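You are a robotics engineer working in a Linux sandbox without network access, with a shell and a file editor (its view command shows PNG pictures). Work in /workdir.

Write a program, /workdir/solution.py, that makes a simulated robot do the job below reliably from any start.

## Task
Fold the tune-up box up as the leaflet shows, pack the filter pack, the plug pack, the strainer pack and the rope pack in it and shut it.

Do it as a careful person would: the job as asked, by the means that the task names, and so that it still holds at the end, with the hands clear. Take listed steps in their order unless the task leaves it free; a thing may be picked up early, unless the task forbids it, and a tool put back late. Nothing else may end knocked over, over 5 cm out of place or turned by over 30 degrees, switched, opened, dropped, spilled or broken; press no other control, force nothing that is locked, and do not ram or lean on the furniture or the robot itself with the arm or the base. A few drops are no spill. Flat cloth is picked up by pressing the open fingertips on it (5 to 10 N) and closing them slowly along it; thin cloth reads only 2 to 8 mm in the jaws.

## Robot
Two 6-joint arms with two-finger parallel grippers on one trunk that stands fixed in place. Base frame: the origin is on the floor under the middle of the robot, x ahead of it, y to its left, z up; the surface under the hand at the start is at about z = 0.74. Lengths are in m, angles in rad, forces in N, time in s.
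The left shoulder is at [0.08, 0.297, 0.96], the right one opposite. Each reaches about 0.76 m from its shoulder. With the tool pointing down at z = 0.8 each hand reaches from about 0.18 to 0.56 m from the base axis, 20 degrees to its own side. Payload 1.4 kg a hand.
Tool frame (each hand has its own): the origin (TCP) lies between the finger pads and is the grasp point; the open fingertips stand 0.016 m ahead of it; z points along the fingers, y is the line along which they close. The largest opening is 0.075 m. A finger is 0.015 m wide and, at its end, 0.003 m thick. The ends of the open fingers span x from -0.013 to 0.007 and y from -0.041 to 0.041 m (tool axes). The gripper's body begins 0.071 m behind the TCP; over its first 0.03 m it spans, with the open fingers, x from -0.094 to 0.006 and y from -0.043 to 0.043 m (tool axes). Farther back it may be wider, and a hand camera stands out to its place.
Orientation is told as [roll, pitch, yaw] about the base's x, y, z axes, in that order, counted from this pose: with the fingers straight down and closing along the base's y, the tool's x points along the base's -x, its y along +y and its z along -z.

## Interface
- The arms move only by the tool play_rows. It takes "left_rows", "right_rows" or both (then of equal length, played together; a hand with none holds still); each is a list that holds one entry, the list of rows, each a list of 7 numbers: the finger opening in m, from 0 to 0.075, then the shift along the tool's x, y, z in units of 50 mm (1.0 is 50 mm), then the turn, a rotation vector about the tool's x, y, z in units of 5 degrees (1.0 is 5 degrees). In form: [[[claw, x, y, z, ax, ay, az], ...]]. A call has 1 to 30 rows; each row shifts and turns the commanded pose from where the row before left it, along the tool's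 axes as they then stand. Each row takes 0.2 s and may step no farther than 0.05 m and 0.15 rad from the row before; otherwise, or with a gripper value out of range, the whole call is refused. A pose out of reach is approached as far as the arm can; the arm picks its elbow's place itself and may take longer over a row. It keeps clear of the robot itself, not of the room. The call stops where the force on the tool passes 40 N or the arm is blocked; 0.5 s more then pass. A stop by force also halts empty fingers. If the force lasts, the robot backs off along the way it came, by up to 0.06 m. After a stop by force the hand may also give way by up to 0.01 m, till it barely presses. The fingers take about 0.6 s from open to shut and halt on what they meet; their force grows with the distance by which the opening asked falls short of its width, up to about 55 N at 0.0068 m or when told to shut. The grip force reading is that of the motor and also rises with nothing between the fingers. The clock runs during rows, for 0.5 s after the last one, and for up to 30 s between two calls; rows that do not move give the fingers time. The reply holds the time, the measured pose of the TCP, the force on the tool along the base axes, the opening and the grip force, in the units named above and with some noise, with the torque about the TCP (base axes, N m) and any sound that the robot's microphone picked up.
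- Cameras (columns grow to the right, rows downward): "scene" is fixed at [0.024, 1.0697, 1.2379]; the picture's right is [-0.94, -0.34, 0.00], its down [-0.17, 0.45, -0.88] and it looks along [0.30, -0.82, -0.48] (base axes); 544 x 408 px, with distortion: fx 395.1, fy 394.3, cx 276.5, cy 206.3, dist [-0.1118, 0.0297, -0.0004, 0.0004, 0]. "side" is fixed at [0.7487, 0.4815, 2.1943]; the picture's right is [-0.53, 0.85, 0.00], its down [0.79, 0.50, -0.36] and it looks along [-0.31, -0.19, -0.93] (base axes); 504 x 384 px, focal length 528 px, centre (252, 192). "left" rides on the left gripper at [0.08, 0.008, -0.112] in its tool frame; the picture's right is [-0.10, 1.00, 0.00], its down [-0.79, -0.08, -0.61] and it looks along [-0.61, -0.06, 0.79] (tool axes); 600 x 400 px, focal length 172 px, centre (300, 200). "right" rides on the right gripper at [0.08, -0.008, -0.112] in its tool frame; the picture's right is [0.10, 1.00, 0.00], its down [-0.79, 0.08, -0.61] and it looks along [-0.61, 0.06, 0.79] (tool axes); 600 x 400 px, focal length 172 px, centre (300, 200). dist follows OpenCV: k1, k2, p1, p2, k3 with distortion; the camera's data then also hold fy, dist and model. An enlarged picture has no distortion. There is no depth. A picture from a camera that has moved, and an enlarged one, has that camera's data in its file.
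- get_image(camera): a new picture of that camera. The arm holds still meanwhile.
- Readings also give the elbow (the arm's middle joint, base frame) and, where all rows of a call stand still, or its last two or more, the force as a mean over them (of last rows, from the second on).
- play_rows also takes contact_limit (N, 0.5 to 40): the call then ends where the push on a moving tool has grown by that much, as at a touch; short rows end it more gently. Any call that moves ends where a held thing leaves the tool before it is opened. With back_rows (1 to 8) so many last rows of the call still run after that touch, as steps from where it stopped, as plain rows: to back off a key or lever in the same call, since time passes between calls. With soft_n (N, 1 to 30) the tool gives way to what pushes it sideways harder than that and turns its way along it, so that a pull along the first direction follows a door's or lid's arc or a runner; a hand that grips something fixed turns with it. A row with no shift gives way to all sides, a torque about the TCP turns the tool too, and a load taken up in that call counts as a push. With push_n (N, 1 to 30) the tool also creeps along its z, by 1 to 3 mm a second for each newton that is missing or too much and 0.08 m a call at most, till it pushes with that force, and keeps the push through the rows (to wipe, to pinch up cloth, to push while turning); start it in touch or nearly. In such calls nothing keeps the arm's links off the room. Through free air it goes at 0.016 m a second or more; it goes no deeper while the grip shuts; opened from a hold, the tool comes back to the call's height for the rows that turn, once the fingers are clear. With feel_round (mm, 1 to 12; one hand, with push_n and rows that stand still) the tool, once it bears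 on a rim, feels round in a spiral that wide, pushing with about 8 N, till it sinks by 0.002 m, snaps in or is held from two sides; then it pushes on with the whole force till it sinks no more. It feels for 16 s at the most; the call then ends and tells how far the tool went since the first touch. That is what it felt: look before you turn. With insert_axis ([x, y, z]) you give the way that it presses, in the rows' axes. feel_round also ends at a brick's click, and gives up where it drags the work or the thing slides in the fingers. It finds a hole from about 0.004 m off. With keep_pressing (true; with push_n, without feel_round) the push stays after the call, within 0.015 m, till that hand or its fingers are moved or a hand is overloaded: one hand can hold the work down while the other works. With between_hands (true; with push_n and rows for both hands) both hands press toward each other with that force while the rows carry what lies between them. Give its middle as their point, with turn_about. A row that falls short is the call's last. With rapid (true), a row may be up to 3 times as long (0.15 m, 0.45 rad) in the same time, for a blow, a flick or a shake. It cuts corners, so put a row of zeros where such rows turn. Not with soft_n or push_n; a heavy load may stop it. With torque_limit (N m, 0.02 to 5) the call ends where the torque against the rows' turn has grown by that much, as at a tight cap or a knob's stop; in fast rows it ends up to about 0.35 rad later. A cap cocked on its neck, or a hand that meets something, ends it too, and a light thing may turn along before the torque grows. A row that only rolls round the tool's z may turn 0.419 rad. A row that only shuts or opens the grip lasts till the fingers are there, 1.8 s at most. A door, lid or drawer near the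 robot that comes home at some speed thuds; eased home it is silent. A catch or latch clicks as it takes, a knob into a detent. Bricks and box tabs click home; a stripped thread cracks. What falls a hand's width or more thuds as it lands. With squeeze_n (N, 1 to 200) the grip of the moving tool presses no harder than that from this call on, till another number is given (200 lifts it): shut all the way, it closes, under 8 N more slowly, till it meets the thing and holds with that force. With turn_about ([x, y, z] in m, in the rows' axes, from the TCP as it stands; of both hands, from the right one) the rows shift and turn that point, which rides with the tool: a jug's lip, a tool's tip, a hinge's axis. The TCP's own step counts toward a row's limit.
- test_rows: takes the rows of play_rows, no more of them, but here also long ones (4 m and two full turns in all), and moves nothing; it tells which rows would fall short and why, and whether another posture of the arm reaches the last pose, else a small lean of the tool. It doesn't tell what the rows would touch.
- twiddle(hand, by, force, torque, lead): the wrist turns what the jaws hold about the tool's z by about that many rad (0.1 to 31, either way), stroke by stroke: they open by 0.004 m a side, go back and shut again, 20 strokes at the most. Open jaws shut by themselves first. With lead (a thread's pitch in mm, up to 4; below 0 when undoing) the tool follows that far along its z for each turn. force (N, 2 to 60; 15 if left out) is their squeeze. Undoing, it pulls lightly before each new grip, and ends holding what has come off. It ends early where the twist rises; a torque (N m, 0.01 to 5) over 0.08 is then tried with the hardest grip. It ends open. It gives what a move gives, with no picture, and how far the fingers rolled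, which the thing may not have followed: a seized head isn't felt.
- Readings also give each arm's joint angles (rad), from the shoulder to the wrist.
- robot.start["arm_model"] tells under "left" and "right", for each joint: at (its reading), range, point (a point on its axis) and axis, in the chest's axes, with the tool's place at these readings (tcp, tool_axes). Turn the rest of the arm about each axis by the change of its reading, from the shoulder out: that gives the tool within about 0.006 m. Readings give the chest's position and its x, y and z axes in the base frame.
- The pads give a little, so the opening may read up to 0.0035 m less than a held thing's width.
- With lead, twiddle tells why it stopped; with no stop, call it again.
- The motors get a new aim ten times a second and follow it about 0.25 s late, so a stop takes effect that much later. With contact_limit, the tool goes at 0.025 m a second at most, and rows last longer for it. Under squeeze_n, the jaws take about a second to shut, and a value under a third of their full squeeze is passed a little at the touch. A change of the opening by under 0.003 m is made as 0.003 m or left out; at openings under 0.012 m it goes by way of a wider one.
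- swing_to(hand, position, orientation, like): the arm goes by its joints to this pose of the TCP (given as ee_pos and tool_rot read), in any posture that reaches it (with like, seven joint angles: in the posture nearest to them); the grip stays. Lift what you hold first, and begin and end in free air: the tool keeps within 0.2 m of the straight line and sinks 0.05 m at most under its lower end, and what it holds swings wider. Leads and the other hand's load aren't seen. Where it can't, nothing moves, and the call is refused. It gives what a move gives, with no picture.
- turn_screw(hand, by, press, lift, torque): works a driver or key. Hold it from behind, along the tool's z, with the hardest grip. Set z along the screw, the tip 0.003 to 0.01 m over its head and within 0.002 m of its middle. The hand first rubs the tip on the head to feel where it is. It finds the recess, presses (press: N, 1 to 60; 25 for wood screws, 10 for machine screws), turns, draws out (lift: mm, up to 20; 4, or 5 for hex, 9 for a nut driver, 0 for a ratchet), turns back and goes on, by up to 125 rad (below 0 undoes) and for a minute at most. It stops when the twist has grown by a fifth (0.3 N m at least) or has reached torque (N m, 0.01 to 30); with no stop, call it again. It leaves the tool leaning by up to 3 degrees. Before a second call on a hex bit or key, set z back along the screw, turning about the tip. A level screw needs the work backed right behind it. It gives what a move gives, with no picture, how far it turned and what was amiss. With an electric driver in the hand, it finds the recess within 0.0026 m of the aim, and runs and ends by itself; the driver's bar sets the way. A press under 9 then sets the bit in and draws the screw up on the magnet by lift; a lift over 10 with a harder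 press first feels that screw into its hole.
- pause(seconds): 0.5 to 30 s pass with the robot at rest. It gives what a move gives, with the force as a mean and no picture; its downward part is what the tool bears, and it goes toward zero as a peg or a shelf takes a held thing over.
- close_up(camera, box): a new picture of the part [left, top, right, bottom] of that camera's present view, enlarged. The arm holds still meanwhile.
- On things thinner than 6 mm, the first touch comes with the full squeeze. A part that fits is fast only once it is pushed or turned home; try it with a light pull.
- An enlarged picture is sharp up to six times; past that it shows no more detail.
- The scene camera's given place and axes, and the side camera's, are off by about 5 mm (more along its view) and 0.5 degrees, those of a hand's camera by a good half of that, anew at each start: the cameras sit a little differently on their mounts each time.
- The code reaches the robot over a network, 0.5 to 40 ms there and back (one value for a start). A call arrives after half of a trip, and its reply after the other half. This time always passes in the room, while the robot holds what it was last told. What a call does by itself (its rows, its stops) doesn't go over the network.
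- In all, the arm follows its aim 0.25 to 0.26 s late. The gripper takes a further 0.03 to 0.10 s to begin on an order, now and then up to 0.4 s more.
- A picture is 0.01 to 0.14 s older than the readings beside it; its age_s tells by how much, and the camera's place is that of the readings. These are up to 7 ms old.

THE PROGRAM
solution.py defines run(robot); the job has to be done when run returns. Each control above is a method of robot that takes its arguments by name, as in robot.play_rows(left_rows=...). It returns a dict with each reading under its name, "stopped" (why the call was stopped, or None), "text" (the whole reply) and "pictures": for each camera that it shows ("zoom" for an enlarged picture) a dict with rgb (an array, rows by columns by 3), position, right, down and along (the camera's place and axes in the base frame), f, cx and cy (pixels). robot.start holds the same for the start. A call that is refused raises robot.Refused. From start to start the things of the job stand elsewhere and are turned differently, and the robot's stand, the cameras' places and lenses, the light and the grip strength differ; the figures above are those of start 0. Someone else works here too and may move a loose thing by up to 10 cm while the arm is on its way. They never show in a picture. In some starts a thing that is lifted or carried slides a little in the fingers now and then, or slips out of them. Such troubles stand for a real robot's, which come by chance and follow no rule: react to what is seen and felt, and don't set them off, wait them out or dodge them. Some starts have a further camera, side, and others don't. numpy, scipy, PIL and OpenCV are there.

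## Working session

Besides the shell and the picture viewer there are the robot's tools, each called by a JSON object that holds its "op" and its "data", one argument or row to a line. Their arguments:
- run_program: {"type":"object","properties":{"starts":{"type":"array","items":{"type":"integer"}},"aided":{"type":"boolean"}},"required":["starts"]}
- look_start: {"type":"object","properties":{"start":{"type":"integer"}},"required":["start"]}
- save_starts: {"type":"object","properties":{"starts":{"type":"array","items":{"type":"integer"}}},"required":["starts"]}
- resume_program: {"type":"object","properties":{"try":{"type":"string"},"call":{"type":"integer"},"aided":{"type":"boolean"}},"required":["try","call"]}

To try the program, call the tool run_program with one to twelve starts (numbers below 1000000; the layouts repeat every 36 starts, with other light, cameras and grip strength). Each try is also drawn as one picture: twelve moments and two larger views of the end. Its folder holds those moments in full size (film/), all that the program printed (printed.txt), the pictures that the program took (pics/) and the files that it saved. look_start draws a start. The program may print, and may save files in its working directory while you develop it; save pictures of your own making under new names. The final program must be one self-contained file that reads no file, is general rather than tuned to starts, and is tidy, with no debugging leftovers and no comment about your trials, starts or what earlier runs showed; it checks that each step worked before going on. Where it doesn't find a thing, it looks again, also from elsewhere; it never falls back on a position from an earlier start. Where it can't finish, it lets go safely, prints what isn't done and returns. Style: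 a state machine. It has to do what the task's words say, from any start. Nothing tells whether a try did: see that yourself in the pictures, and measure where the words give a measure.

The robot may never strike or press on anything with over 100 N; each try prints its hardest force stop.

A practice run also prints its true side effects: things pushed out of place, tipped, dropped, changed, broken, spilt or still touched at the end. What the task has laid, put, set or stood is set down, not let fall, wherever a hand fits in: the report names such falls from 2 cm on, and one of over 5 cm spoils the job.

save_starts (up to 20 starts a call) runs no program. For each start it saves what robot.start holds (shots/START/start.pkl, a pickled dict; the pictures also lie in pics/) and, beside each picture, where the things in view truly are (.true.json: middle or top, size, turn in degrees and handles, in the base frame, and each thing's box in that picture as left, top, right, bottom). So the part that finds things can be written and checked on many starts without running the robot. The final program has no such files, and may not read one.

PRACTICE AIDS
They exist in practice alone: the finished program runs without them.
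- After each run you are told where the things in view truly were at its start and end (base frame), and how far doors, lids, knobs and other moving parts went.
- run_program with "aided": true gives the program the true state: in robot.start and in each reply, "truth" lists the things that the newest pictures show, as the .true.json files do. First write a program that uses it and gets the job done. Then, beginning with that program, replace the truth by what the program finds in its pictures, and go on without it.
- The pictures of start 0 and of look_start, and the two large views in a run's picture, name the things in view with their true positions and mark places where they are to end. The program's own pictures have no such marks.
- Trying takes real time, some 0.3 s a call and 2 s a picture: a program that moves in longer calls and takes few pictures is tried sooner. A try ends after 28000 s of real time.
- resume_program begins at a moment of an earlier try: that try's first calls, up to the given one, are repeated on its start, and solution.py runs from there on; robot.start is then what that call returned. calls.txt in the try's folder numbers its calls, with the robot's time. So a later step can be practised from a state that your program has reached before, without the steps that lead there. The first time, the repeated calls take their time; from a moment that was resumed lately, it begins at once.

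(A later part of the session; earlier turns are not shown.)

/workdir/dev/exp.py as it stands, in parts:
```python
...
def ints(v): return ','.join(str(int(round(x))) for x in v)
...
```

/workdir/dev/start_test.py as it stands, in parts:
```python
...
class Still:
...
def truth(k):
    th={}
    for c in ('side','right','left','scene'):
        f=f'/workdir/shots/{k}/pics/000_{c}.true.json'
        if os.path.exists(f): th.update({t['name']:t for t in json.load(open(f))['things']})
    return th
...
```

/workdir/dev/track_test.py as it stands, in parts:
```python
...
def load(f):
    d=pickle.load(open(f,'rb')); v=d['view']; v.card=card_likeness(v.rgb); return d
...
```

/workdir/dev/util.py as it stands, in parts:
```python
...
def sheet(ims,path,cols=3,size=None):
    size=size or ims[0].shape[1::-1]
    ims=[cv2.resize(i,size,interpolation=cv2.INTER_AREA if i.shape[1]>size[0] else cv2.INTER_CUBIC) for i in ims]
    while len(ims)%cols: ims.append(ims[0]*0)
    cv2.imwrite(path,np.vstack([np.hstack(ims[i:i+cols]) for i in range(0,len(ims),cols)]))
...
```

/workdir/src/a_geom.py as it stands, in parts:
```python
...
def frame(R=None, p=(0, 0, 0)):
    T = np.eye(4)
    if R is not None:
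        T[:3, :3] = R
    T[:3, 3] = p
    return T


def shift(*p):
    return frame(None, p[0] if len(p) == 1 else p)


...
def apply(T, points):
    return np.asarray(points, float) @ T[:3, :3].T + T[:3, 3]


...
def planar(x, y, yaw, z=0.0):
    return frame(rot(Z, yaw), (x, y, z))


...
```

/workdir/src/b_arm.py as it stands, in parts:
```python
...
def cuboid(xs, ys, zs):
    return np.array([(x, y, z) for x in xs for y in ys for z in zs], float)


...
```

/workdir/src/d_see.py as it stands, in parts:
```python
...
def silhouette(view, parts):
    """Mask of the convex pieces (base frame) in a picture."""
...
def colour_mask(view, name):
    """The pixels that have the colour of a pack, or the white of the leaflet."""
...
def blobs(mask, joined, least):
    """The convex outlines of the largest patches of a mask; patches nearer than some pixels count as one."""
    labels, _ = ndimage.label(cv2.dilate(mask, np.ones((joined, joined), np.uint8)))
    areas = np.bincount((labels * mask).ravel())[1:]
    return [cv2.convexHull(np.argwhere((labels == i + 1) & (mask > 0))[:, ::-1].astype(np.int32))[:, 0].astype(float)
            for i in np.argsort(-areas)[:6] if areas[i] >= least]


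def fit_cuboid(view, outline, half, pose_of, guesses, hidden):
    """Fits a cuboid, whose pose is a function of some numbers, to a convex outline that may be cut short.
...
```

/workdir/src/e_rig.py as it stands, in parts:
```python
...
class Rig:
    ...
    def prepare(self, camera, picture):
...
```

```bash
cd /workdir; cat dev/exp.py dev/chain.py dev/mock.py dev/start_test.py dev/overlay.py dev/util.py; cat solution.py
```

```text
import sys; sys.path.insert(0,'/workdir/src'); sys.path.insert(0,'/workdir/dev')
from i_pack import *
from util import draw,sheet,true_box
import pickle,os,copy
from scipy.spatial import ConvexHull
np.set_printoptions(precision=1,suppress=True,linewidth=200)
NAMES={'left side':'near side','right side':'far side','left front ear':'near front ear','right front ear':'far front ear','left back ear':'near back ear','right back ear':'far back ear','front wall':'front','wall top':'ridge','inner wall':'inner','back wall':'back','lid':'lid','lid flap':'flap','left lid wing':'near wing','right lid wing':'far wing'}
SHORT={'near side':'nS','far side':'fS','near front ear':'nFE','far front ear':'fFE','near back ear':'nBE','far back ear':'fBE','front':'F','ridge':'R','inner':'I','back':'B','lid':'L','flap':'T','near wing':'nW','far wing':'fW'}
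def true_angles(reply):
    return {NAMES[t['name'][12:]]:t['now'] for t in reply.get('truth',[]) if t['name'][12:] in NAMES}
def tbox(reply):
    for t in reply.get('truth',[]):
        if t['name']=='tune-up box': return t
def ints(v): return ','.join(str(int(round(x))) for x in v)
SHOWN={}
def fmt(a,every=False):
    new=[k for k in CREASES if k in a and (every or abs(a[k]-SHOWN.get(k,0))>1.5)]; SHOWN.update({k:a[k] for k in new})
    return ' '.join(f'{SHORT[k]}={a[k]:.0f}' for k in new)
class Dev(Packer):
    verbose=False
    def note(s,text,*hands):
        if text[0]=='#' and not (s.verbose is True or s.verbose and any(k in text for k in s.verbose)): return
        if hands: s.log(text,*hands)
        else: print(text)
    def __init__(s,robot):
        if 'left_ee_pos' not in robot.start: robot.start=robot.pause(seconds=0.5)
        super().__init__(robot); mv=s.hands.move
        def loud(*a,**k):
            r=mv(*a,**k)
            if r: print('   !!',r[:90],[l[:250] for l in s.hands.reply['text'].split('\n') if 'out of reach' in l])
            return r
        if getattr(robot,'mock',0) is True:
            s.hands.force=lambda h:np.array([0,0,.1]); s.bear_down=lambda h,T,*a,**k:s.go(h,T)
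        s.hands.move=loud; s.shots=[]; s.ang={}; s.ang.update(true_angles(robot.start))
    def log(s,tag,*hands):
        r=s.hands.reply; a=true_angles(r); s.ang.update(a); b=tbox(r); out=f"{r['time']:.0f}s {tag} {fmt(a)}"
        if b: out+=f" box={b['centre'][0]*1e3:.0f},{b['centre'][1]*1e3:.0f},{b['yaw']:.0f}"+(f" z{b['centre'][2]*1e3:.0f} tilt{b['tilt']}" if b['tilt'] or b['centre'][2]>.7435 else '')
        for h in hands:
            T=inv(s.estimate.box())@s.where(h); Bx=s.estimate.box()[:3,:3]
            out+=f" | {h[0]} {ints(apply(T,(1,0,TIP)))} F={ints(Bx.T@s.hands.force(h))} g={s.hands.gap(h):.1f}/{r[h+'_grip_force']:.0f}N"
        for k in r:
            if 'sound' in k or 'heard' in k: out+=f' {k}={r[k]}'
        print(out)
    def shot(s,tag,cams=('scene',),centre=(0,0,40),r=170):
        for c in cams:
            v=s.view(c,None if c in HANDS else apply(s.estimate.box(),np.array(centre)+cuboid((-r,r),(-r,r),(-r*.3,r*.5))))
            s.ang.update(true_angles(s.hands.seen))
            im=cv2.resize(v.rgb[:,:,::-1],(544,408)); cv2.putText(im,tag,(3,18),0,.6,(0,0,255),2); s.shots.append(im)
        sheet(s.shots[-12:],'sheet.png',3)
    def look(s,hand):
        v=s.keep(hand); s.scene_too(); E=s.estimate; s.sync(False)
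        if getattr(s.hands.robot,'mock',0) is True: return
        E.blur(E.part['place'],[2,2,.7]); T0=inv(E.box())@s.where(hand); sh=E.fit([v]); T1=inv(E.box())@s.where(hand); b=tbox(s.hands.seen)
        if sh<.8 or s.verbose is True: print(f'  look {hand[0]} {sh:.2f} d=',apply(T1,TIP_POINT)-apply(T0,TIP_POINT),'err',E.x[E.part['place']]-[b['centre'][0]*1e3,b['centre'][1]*1e3,b['yaw']] if b else '')
    pending=False
    def scene_too(s):
        if s.pending: seen=s.hands.seen; s.keep('scene',(np.vstack(panel_slabs(s.estimate.frames()))[None]+cuboid((-30,30),(-30,30),(-10,30))[:,None]).reshape(-1,3)); s.pending=False; s.hands.seen=seen
    def assume(s,angles,sure=True):
        for k,v in angles.items(): s.estimate.x[s.estimate.crease_index(k)]=v
    def truth_packs(s,reply):
        for t in reply.get('truth',[]):
            if t['name'].endswith(' pack'): s.put(t['name'][:-5],planar(t['centre'][0]*1e3,t['centre'][1]*1e3,t['yaw'],t['centre'][2]*1e3))
    def see_pack(s,hand,name):
        s.keep(hand); s.truth_packs(s.hands.seen)
        if getattr(s.hands.robot,'mock',0) is True: s.hands.robot.width=PACK_SIZES[name][1]/1e3
    def see_held(s,hand,name,grasp):
        s.keep(hand); return grasp
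    edge=288
    def inland(s,p): return p[0]-s.edge
    def keep(s,cam,around=None):
        v=s.view(cam,around); s.ang.update(true_angles(s.hands.seen)); s.k=getattr(s,'k',0)+1
        pickle.dump(dict(view=v,est=copy.deepcopy(s.estimate),ang=dict(s.ang),box=tbox(s.hands.seen),truth=s.hands.seen.get('truth')),open(f'v{s.k:03d}.pkl','wb')); return v
    def disturbed(s,*creases,drift=4):
        s.log('after'); s.pending=True; s.sync(False); s.estimate.blur(s.estimate.part['place'],[drift,drift,drift*.35])
    def sync(s,place=True):
        b=tbox(s.hands.reply) or tbox(getattr(s.hands,"seen",{}))
        if b and place and s.estimate.lying_on=='floor': s.estimate.x[s.estimate.part['place']]=[b['centre'][0]*1e3,b['centre'][1]*1e3,b['yaw']]
        if getattr(s.hands.robot,'mock',0) is True: return
        for k,v in s.ang.items(): s.estimate.x[s.estimate.crease_index(k)]=v
    def mark(s,name):
        s.hands.pause(.5); s.save(f'm_{name}.pkl'); print(f"MARK {name} {s.hands.reply['time']:.1f}")
    def save(s,name): s.estimate.things=s.things; pickle.dump((s.estimate,s.hands.told,s.hands.grip,s.ang,{k:dict(p) for k,p in s.hands.robot.start['pictures'].items()}),open(name,'wb'))
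    def load(s,name):
        s.estimate,s.hands.told,s.hands.grip,s.ang,pics=pickle.load(open(name,'rb')); s.estimate.__dict__.setdefault('lying_on','floor'); s.things=s.estimate.__dict__.pop('things',{})
        if getattr(s.hands.robot,'__class__').__name__=='Mock':
            for h in HANDS: s.hands.robot.put(h,s.hands.told[h])
            s.hands.reply=s.hands.robot.pause(1)
        for k,p in pics.items(): s.hands.robot.start.setdefault('pictures',{}).setdefault(k,p)
def lean(yaw,pitch=0,roll=0): return rot(Z,yaw)@rot(Y,-pitch)@rot(X,roll)@TOOL_DOWN
def home(hand): s=side_of(hand); return frame(lean(0),(250,s*400,930))
def calibrate(R):
    E=R.estimate; R.sync(); c=E.box()[:3,3]
    for hand in HANDS:
        s=side_of(hand); R.swing(other(hand),home(other(hand)))
        for i,(dx,dy,z,yaw,pitch,roll) in enumerate([(-60,0,880,-20,0,0),(0,-50,800,-40,20,0),(0,-50,800,-40,45,0),(0,0,800,-90,30,0),(-30,0,800,-40,10,35),(-30,0,800,-40,10,-35),(-60,60,800,30,0,0),(-100,0,800,-120,0,0)]):
            T=frame(lean(s*yaw,pitch,s*roll),(c[0]+dx,c[1]+s*dy,z))
            if posture(hand,T)[1]<3 or not R.swing(hand,T): continue
            b=R.where(hand); sh=E.fit([R.view(hand)]); print(hand,i,round(sh,2),R.where(hand)[:3,3]-b[:3,3])
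        R.swing(hand,frame(lean(-s*40),(c[0],c[1]+10,785)))
        v=R.view(hand,apply(R.where(hand),cuboid((-12,25),(-60,60),(16,)))); print(E.fit_fingertips(v,R.hands.gap(hand)),E.x[E.part[hand,'mount']])
        print(E.fit([R.view(hand)]))
        R.swing(hand,home(hand))
    for c in ('scene','side'):
        print(c,E.fit([R.view(c,np.vstack(panel_slabs(E.frames())))]),E.x[E.part[c]])

def press(R,hand,Rb,uv,z=CARD,force=12,grip=0):
    B=R.estimate.box(); T=lambda h:B@tip_pose(Rb,(*uv,z+h))
    R.go(hand,T(25),grip=grip); R.go(hand,T(5),speed=60)
    R.go(hand,T(-8),speed=15,contact_limit=3); R.log('touch',hand)
    if force: R.go(hand,shift(0,0,-force/2.5)@R.aimed(hand),speed=20); R.log('press',hand)

def tips(R,hand,T):
    E=R.estimate
    print('swing',R.swing(hand,T))
    v=R.view(hand,apply(R.where(hand),cuboid((-12,25),(-60,60),(16,)))); print(E.fit_fingertips(v,R.hands.gap(hand)),E.x[E.part[hand,'mount']])
    print(E.fit([R.view(hand)]))
def refit(R,hand):
    b=R.where(hand); sh=R.estimate.fit([R.view(hand)]); print('refit',hand,round(sh,2),R.where(hand)[:3,3]-b[:3,3])
def touch(R,hand,Rb,uv,z,force=6,tip=(0,0,TIP),grip=0):
    """returns the height at which the surface was felt"""
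    B=R.estimate.box(); T=lambda h:B@tip_pose(Rb,(*uv,h),tip)
    R.go(hand,T(z+12),grip=grip,speed=80); h=z-3
    for i in range(6):
        R.go(hand,T(h),speed=25,settle=2); f=R.hands.force(hand)[2]; m=apply(inv(B)@R.where(hand),tip)[2]
        if f>4 and m-h>2: break
        h-=3
    s=m+0.15*f; print(f'touch {hand} expected {z} felt {s:.1f} F={f}')
    R.go(hand,T(s-force/1.7),speed=25,settle=2)
    return s
def session(robot,state,body,rebase=False):
    R=Dev(robot); now=dict(R.ang); R.load('/workdir/'+state); R.ang.update(now)
    if rebase:
        for h in HANDS: R.rebase(h); R.hands.grip[h]=R.hands.gap(h)
    R.sync(False)
    try: body(R,R.estimate,R.hands)
    except Trouble as e: print('TROUBLE',e)
    finally: R.save('a.pkl')
def L(R,tag,*hs):
    H=R.hands; a=true_angles(H.reply); SHOWN.update(a); R.log(tag+' '+' '.join(f'{SHORT[k]}:{a[k]}' for k in R.watch if k in a),*hs)
    for l in H.reply['text'].split('\n'):
        if any(k in l for k in ('sound','heard','click','mic')): print('   >>',l[:150])
Dev.L=L; Dev.watch=('front','ridge','inner','near side','far side')
def worst(R,hand,T,gap,b,touched):
    body,fingers=arm_balls(T,posture(hand,T)[2]),finger_balls(T,gap)
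    g=[(x,'b:'+n) for x,n in zip(b.gaps(body),b.names)]+[(x,'f:'+n) for x,n in zip(b.gaps(fingers),b.names) if n not in touched]+[((body[:,2]-body[:,3]).min()-740,'table')]
    x,n=min(g); return round(R.joint_room(hand,T)),round(x),n
import sys; sys.path.insert(0,'/workdir/dev')
from exp import *
def run(robot): session(robot,'dev/s21a.pkl',go,True)
def go(R,E,H):
    R.watch=('back','lid','flap','near wing','far wing')
    mock=getattr(H.robot,'mock',0) is True
    def fold(c,least,liked,hands=HANDS):
        for i in range(9):
            a=E.angles(); 
            if a[c]+a['inner']*(c=='ridge')>=least: return
            p=R.settle(lambda:R.plan_straddle(c,hands),liked)
            if mock: R.assume({c:least+5})
            else: R.bend(p)
        raise Trouble(c)
    R.sync()
    for n,p in dict(filter=(372,-276,173,753),plug=(489,-223,16,752.5),strainer=(621,-353,8,754),rope=(631,-236,-141,752)).items(): R.put(n,planar(*p))
    note=R.note; R.note=lambda t,*h:None if t.startswith(('work','down','shut','held','peak')) else note(t,*h)
    HOME=[(400,50,0)]
    R.pull_in(); fold('far side',76,HOME); fold('near side',76,[(400,50,20),(400,50,-20)]); R.mark('sides')
    for e in ('near back ear','far back ear'): R.turn_back_ear(e,*R.settle(lambda:R.plan_back_ear(e),HOME)); mock and R.assume({e:85})
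    for e in ('near front ear','far front ear'): R.turn_front_ear(e,*R.settle(lambda:R.plan_front_ear(e),HOME)); mock and R.assume({e:85})
    R.mark('ears')
    fold('ridge',14,HOME,('left',)); R.mark('ridge')
    R.roll_front(R.settle(R.plan_front,HOME)); mock and R.assume({'front':90,'ridge':80,'inner':99}); R.mark('front')
    R.rock(*R.settle(lambda:R.plan_rock((93,43),(88,41)),[(380,25,0)])); mock and R.assume({'back':43}); R.mark('up')
    fold('far wing',82,HOME); fold('flap',44,HOME); R.mark('flap'); fold('near wing',82,[(360,0,0),(460,-25,20)]); R.mark('wings')
"""dry run: python3 dev/mock.py [state.pkl]  (kinematics only)"""
import sys,pickle,os,runpy,copy; sys.path.insert(0,'/workdir/src'); sys.path.insert(0,'/workdir/dev')
from b_arm import *
class Mock:
    class Refused(Exception): pass
    mock=True; width=.003; sq=200
    def __init__(s):
        s.start=pickle.load(open('/workdir/shots/21/start.pkl','rb')); s.r=dict(s.start); s.r['stopped']=None; s.r['text']=''; s.n=0
        s.start['stopped']=None
        s.T={h:Hands(s).pose(h) for h in HANDS}
    def put(s,h,T):
        s.T[h]=T; s.r[h+'_ee_pos']=(T[:3,3]/1000).tolist(); s.r[h+'_tool_rot']=Rotation.from_matrix(T[:3,:3]@TOOL_DOWN).as_euler('xyz').tolist()
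    def play_rows(s,**k):
        s.sq=k.get('squeeze_n',s.sq); s.n+=1; assert set(k)<={'left_rows','right_rows','contact_limit','back_rows','soft_n','push_n','keep_pressing','torque_limit','squeeze_n','turn_about','rapid'},k
        for h in HANDS:
            if h+'_rows' in k:
                rows=k[h+'_rows'][0]; assert 1<=len(rows)<=30
                T=s.T[h]; z0=T[2,3] if abs(s.r[h+'_contact_force'][2])<10 and len(rows)<6 else -1e3 if len(rows)>=6 else T[2,3]+7
                for r in rows:
                    assert 0<=r[0]<=.075 and np.linalg.norm(r[1:4])<=1 and np.linalg.norm(r[4:])*5<=8.59,r
                    T=T@frame(from_rotvec(np.array(r[4:])*5),np.array(r[1:4])*50)
                s.put(h,T); s.r[h+'_finger_gap']=max(rows[-1][0],s.width if s.sq==12 else .003); s.r[h+'_contact_force']=[0,0,20*(s.T[h][2,3]<z0-5)]
        s.r['time']+=1; return copy.copy(s.r)
    def pause(s,seconds): return copy.copy(s.r)
    def swing_to(s,hand,position,orientation,like):
        s.put(hand,frame(Rotation.from_euler('xyz',orientation).as_matrix()@TOOL_DOWN,np.array(position)*1e3)); return copy.copy(s.r)
    def pic(s,c):
        p=dict(s.start['pictures'][c])
        if c in HANDS:
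            C=s.T[c]@camera_mount(c); p.update(position=C[:3,3]/1e3,right=C[:3,0],down=C[:3,1],along=C[:3,2],rgb=p['rgb']*0)
        return p
    def get_image(s,camera): return {'pictures':{camera:s.pic(camera)}}
    def close_up(s,camera,box): return {'pictures':{'zoom':s.pic(camera)}}
if __name__=='__main__':
    os.makedirs('/tmp/mock',exist_ok=True); os.chdir('/tmp/mock')
    m=Mock(); runpy.run_path('/workdir/solution.py')['run'](m); print('calls',m.n)
import sys,pickle,json,time; sys.path.insert(0,'/workdir/dev')
from exp import *
class Still:
    def __init__(s,k): s.start=pickle.load(open(f'/workdir/shots/{k}/start.pkl','rb'))
def truth(k):
    th={}
    for c in ('side','right','left','scene'):
        f=f'/workdir/shots/{k}/pics/000_{c}.true.json'
        if os.path.exists(f): th.update({t['name']:t for t in json.load(open(f))['things']})
    return th
if __name__=='__main__':
  out={}
  for k in range(36):
    R=Rig(Still(k)); E=R.estimate; th=truth(k); b=th['tune-up box']; t=time.time()
    pics=R.hands.robot.start['pictures']
    E.loosen(E.part['place'],[20,20,3],[430,180,0])
    views={c:R.prepare(c,p) for c,p in pics.items() if c!='side'}
    x=E.search([views['scene']],260,50); E.loosen(E.part['place'],[20,20,3],x[E.part['place']])
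    tr=np.array([b['centre'][0]*1e3,b['centre'][1]*1e3,b['yaw']]); e0=x[E.part['place']]-tr
    sh=[E.fit([views['scene']],x)]
    for h in HANDS: v=R.prepare(h,pics[h]); sh.append(E.fit([v],E.search([v],70,10)))
    if min(sh)<.9: print(k,'side' in pics,ints(e0),' '.join('%.2f'%s for s in sh),ints(E.x[E.part['place']]-tr),'%.0fs'%(time.time()-t))
    out[k]=E
  pickle.dump(out,open('/workdir/dev/start_est.pkl','wb'))
import sys,glob,pickle; sys.path.insert(0,'/workdir/dev')
from exp import *
def overlay(v,E,k=1):
    im=v.rgb[:,:,::-1].copy(); im[v.hidden>.5]=im[v.hidden>.5]*.6+np.array([60,0,60]); im=cv2.resize(im,None,fx=k,fy=k,interpolation=cv2.INTER_CUBIC)
    v.pose=E.camera(v); pa,pts,px,n=outline_in(v,E.frames())
    if len(px):
        off,found=find_card_edges(v,px,n,np.full(len(px),2.5),v.hidden); clear=sample(v.hidden,px[:,None])[:,0]<.1
        for p,o,f,c in zip(px,off,found,clear):
            if c: cv2.circle(im,tuple(np.round((p+.5)*k).astype(int)),1,(0,255,0) if f and abs(o)<1.2 else (0,255,255) if f else (0,0,255),-1)
    return im
if __name__=='__main__':
    ims=[]
    for a in sys.argv[1:]:
        r,k=a.split('/'); d=pickle.load(open(glob.glob(f'/workdir/runs/{r}_start*/v{int(k):03d}.pkl')[0],'rb')); v=d['view']; E=d['est']
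        for c,x in d['ang'].items(): E.x[E.crease_index(c)]=x
        E.blur(E.part['place'],[3,3,1]); E.blur(E.part['creases'],1.); v.pose=E.camera(v); E.fit([v],E.search([v],24,8),0.2)
        im=cv2.resize(overlay(v,E),(600,400)); cv2.putText(im,a,(3,18),0,.6,(0,0,255),2); ims.append(im)
    sheet(ims,'/workdir/view/a.png',2)
import sys,pickle,json,glob; sys.path.insert(0,'/workdir/src')
from d_see import *
def draw(view,B,angles={},pose=None,im=None,col=(0,255,0),k=1):
    if im is None: im=cv2.resize(view.rgb[:,:,::-1],None,fx=k,fy=k,interpolation=cv2.INTER_CUBIC)
    F=panel_frames(angles)
    for n,(pa,pt,ax,o) in PANELS.items():
        P=apply(B@F[n],np.c_[o,np.full(len(o),CARD)])
        for a,b in zip(P,np.roll(P,-1,0)):
            S=np.linspace(a,b,8); c=apply(inv(view.pose if pose is None else pose),S); S=S[c[:,2]>20]
            if len(S)>1: cv2.polylines(im,[np.round(((view.project(S,pose)+.5)*k-.5)*16).astype(np.int32)],False,col,1,cv2.LINE_AA,4)
    return im
def sheet(ims,path,cols=3,size=None):
    size=size or ims[0].shape[1::-1]
    ims=[cv2.resize(i,size,interpolation=cv2.INTER_AREA if i.shape[1]>size[0] else cv2.INTER_CUBIC) for i in ims]
    while len(ims)%cols: ims.append(ims[0]*0)
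    cv2.imwrite(path,np.vstack([np.hstack(ims[i:i+cols]) for i in range(0,len(ims),cols)]))
def true_box(th):
    b=th['tune-up box']; return planar(b['centre'][0]*1e3,b['centre'][1]*1e3,b['yaw'],TABLE_Z)
import sys; sys.path.insert(0,'/workdir/dev')
from exp import *
def run(robot): session(robot,'dev/d91.pkl',go)
def go(R,E,H):
    R.watch=('back','lid','flap')
    R.shut()
```

```bash
cd /workdir; cat dev/track_test.py; cat dev/layouts.py; python3 - <<'E'
import sys; sys.path.insert(0,'dev')
from start_test import *
th=truth(23)
for n,t in th.items():
    if not n.startswith('tune-up box '): print(n,{k:v for k,v in t.items() if k!='name'})
E
ls runs | tail -5; du -sh runs
```

```text
import sys,glob,pickle,time; sys.path.insert(0,'/workdir/dev')
from exp import *
rng=np.random.default_rng(0)
def load(f):
    d=pickle.load(open(f,'rb')); v=d['view']; v.card=card_likeness(v.rgb); return d
TH={n:(planar(*p),half_size(n)) for n,p in dict(filter=(372,-276,173,753),plug=(489,-223,16,752.5),strainer=(621,-353,8,754),rope=(631,-236,-141,752)).items()}
last={}
for r in sys.argv[1:]:
    fs=sorted(glob.glob(f'/workdir/runs/{r}_start21/v*.pkl'))
    for i,f in enumerate(fs):
        d=load(f)
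        if d['view'].name=='scene': continue
        views=[d['view']]; E=copy.deepcopy(d['est']); ang=d['ang']
        nx=load(fs[i+1]) if i+1<len(fs) else None
        if nx and nx['view'].name=='scene': views.append(nx['view']); ang=nx['ang']
        for v in views: v.hidden=np.maximum(v.hidden,silhouette(v,[apply(F,CORNERS*(h+5)) for F,h in TH.values()]))
        ch=[k for k in CREASES if abs(ang.get(k,0)-last.get(k,0))>8 and k not in('inner',)] if last and len(views)>1 else []
        if len(ch)>2: ch=[]
        last=dict(ang)
        for k in CREASES: E.x[E.crease_index(k)]=ang.get(k,0)
        for k in ch: E.x[E.crease_index(k)]=max(0,ang[k]-25)
        E.blur(E.part['creases'],1.0); E.blur(E.part['place'],[2,2,.7]); E.x[E.part['place']]+=rng.normal(size=3)*[8,8,2]*(len(views)>1)
        t=time.time()
        for v in views: v.pose=E.camera(v)
        x=E.search(views,24,8); sc=[]
        for k in ch: E.scan(views,x,k); sc.append(x[E.crease_index(k)])
        sh=E.fit(views,x,0.3); b=d['box']; a=E.angles()
        err=E.x[E.part['place']]-[b['centre'][0]*1e3,b['centre'][1]*1e3,b['yaw']] if b and E.lying_on=='floor' else []
        if ch or sh<.75: print(r,f[-7:-4],len(views),f'{sh:.2f}',ints(err),' '.join(f'{SHORT[k]} {ang[k]:.0f}/{s:.0f}/{a[k]:.0f}' for k,s in zip(ch,sc)),f'{time.time()-t:.1f}s')
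import sys; sys.path.insert(0,'/workdir/dev')
from exp import *
import json,glob
def layout(s):
    th={}
    for f in glob.glob(f'/workdir/shots/{s}/pics/*.true.json'):
        for t in json.load(open(f))['things']: th[t['name']]=t
    return th
if __name__=='__main__':
    ims=[]; k=.26
    def px(p): return np.int32(np.c_[(750-p[:,1])*k,(900-p[:,0])*k])
    names=set()
    for s in range(36):
        th=layout(s); im=np.full((220,330,3),255,np.uint8); B=true_box(th); names|={(n,tuple(t.get('size',()))) for n,t in th.items() if not n.startswith('tune-up box ')}
        for n,(a,b,c,o) in PANELS.items(): cv2.polylines(im,[px(apply(B,np.c_[o,0*o[:,0]]))],True,(40,90,150))
        for n,c in (('filter',(0,150,0)),('plug',(0,200,220)),('strainer',(0,0,255)),('rope',(255,0,0))):
            t=th.get(n+' pack')
            if t: cv2.fillPoly(im,[px(apply(planar(t['centre'][0]*1e3,t['centre'][1]*1e3,t['yaw']),np.array([(-1,-1,0),(1,-1,0),(1,1,0),(-1,1,0)])*np.array(t['size'])*500))],c)
        for y in (300,-300): cv2.circle(im,tuple(px(np.array([[60,y]]))[0].tolist()),int(550*k),(200,200,200))
        cv2.drawMarker(im,tuple(px(np.array([[400,50]]))[0].tolist()),(0,0,0),0,8)
        cv2.putText(im,str(s),(2,14),0,.5,(0,0,0)); im[0]=0; im[:,0]=0; ims.append(im)
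    sheet(ims,'/workdir/view/v.png',6); print(names)
tune-up box {'centre': [0.415, 0.18, 0.741], 'size': [0.193, 0.173, 0.003], 'yaw': -14.0, 'tilt': 0, 'foot_top_z': [0.74, 0.743], 'box': [185, 205, 293, 263]}
filter pack {'centre': [0.231, -0.087, 0.753], 'size': [0.1, 0.052, 0.026], 'yaw': -91.0, 'tilt': 0, 'foot_top_z': [0.74, 0.766], 'box': [316, 170, 338, 195]}
plug pack {'centre': [0.468, -0.179, 0.752], 'size': [0.088, 0.025, 0.025], 'yaw': 49.0, 'tilt': 0, 'foot_top_z': [0.74, 0.765], 'box': [239, 155, 266, 172]}
strainer pack {'centre': [0.293, -0.104, 0.754], 'size': [0.07, 0.03, 0.028], 'yaw': 91.0, 'tilt': 0, 'foot_top_z': [0.74, 0.768], 'box': [299, 168, 313, 188]}
rope pack {'centre': [0.365, -0.267, 0.752], 'size': [0.066, 0.05, 0.024], 'yaw': -131.0, 'tilt': 0, 'foot_top_z': [0.74, 0.764], 'box': [277, 147, 302, 163]}
box folding leaflet {'centre': [0.724, 0.009, 0.873], 'size': [0.42, 0.193, 0.265], 'yaw': -102.0, 'tilt': 0, 'foot_top_z': [0.74, 1.005], 'box': [52, 76, 216, 234]}
089_start21
090_start21
091_start21
092_start21
093_start21
2.0G	runs
```

```bash
cd /workdir; python3 dev/layouts.py >/dev/null; python3 - <<'E'
import sys; sys.path.insert(0,'dev')
from start_test import *
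ims=[]
for k in range(36):
    im=Still(k).start['pictures']['scene']['rgb'][:,:,::-1].copy(); cv2.putText(im,str(k),(3,28),0,1,(0,0,255),2); ims.append(im)
sheet(ims,'view/a.png',6,(330,248))
E
```

```text
(no output)
```

View /workdir/view/v.png

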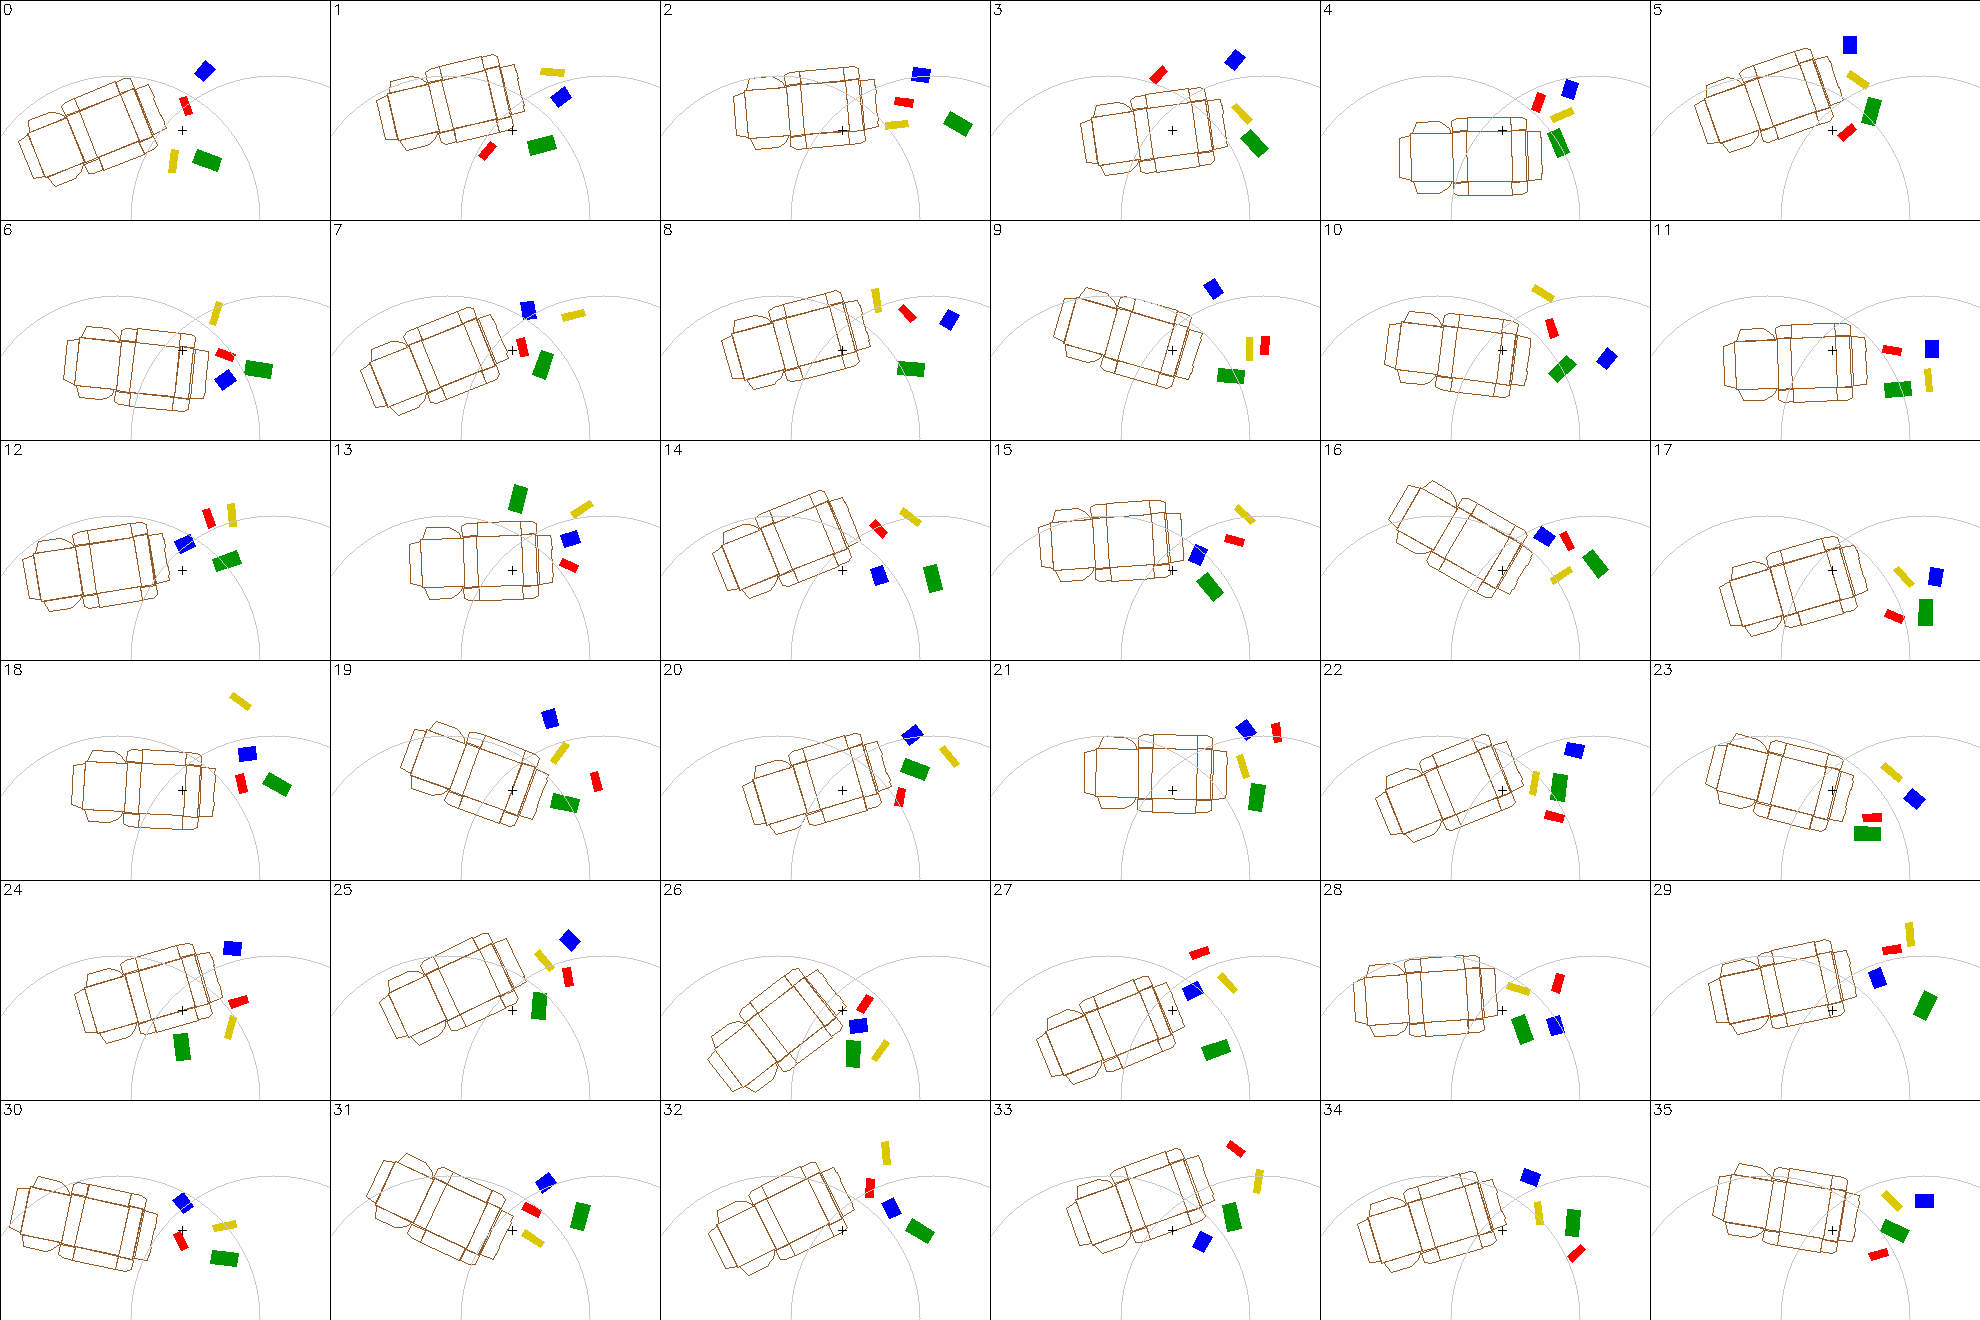

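View /workdir/view/a.png

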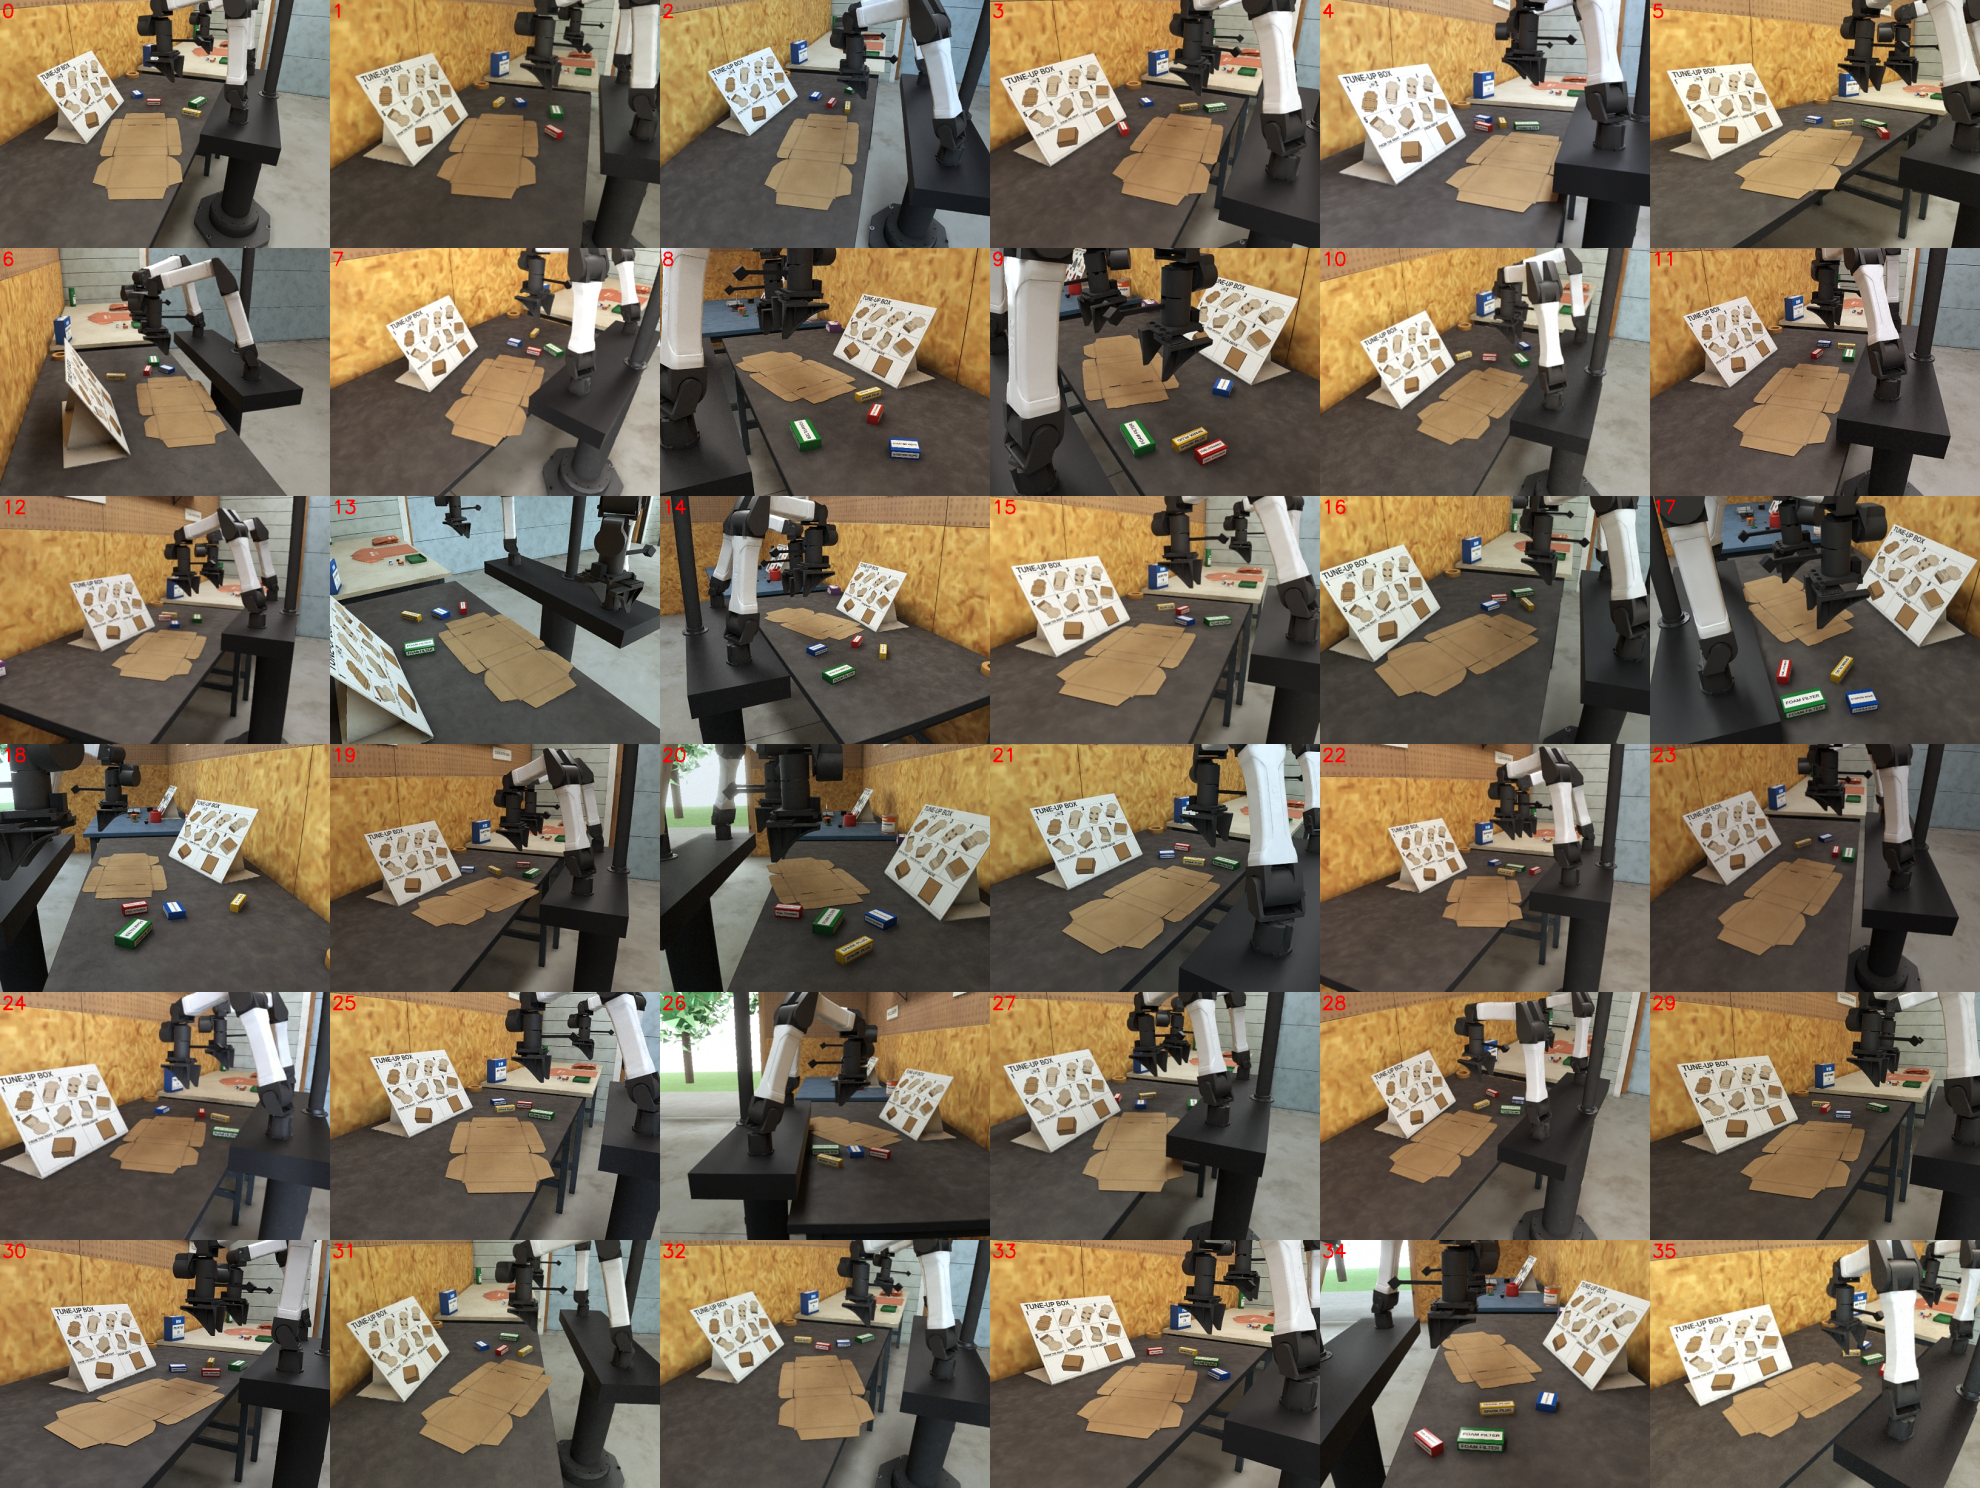

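```bash
cd /workdir; cat > /tmp/leaf.py <<'E'
import sys; sys.path.insert(0,'/workdir/dev')
from start_test import *
est=pickle.load(open('/workdir/dev/start_est.pkl','rb'))
for k in range(0,36,3):
    R=Rig(Still(k)); R.estimate=est[k]; th=truth(k); t=th['box folding leaflet']
    T=planar(t['centre'][0]*1e3,t['centre'][1]*1e3,t['yaw']+90,TABLE_Z)
    for c in ('scene','left'):
        v=R.prepare(c,R.hands.robot.start['pictures'][c])
        area=silhouette(v,[apply(T,cuboid((-130,130),(-250,250),(-10,290)))])
        b=blobs(colour_mask(v,'leaflet')&area,3,100)
        if not b: print(k,c,'none'); continue
        def pose_of(p): return T@planar(p[0],p[1],p[2])@frame(rot(Y,p[3]))@shift(0,0,p[4]+148.5)
        P=[]
        def po(p): P.append(p.copy()); return pose_of(p)
        F,m,s=fit_cuboid(v,b[0],np.array([1,210,148.5]),po,[np.array([-96.,0,0,30,0])],v.robot.astype(np.float32))
        print(k,c,P[-1],'%.1f %.2f'%(m,s),t['size'],ints(T[:2,3]),t['yaw']+90)
E
python3 /tmp/leaf.py
```

```text
Traceback (most recent call last):
  File "/tmp/leaf.py", line 5, in <module>
    R=Rig(Still(k)); R.estimate=est[k]; th=truth(k); t=th['box folding leaflet']
                                                       ~~^^^^^^^^^^^^^^^^^^^^^^^
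KeyError: 'box folding leaflet'
```

```bash
cd /workdir; sed -i "s/th=truth(k); t=th\['box folding leaflet'\]/th=truth(k); t=th.get('box folding leaflet')\n    if not t: continue/; s/range(0,36,3)/range(36)/" /tmp/leaf.py; python3 /tmp/leaf.py | head -40
```

```text
23 scene [-78.6 -14.6   0.3  29.8   4.1] 1.2 1.00 [0.42, 0.193, 0.265] 724,9 -12.0
23 left [-89.6   9.8  -9.1 108.    0.8] 12.4 0.03 [0.42, 0.193, 0.265] 724,9 -12.0
```

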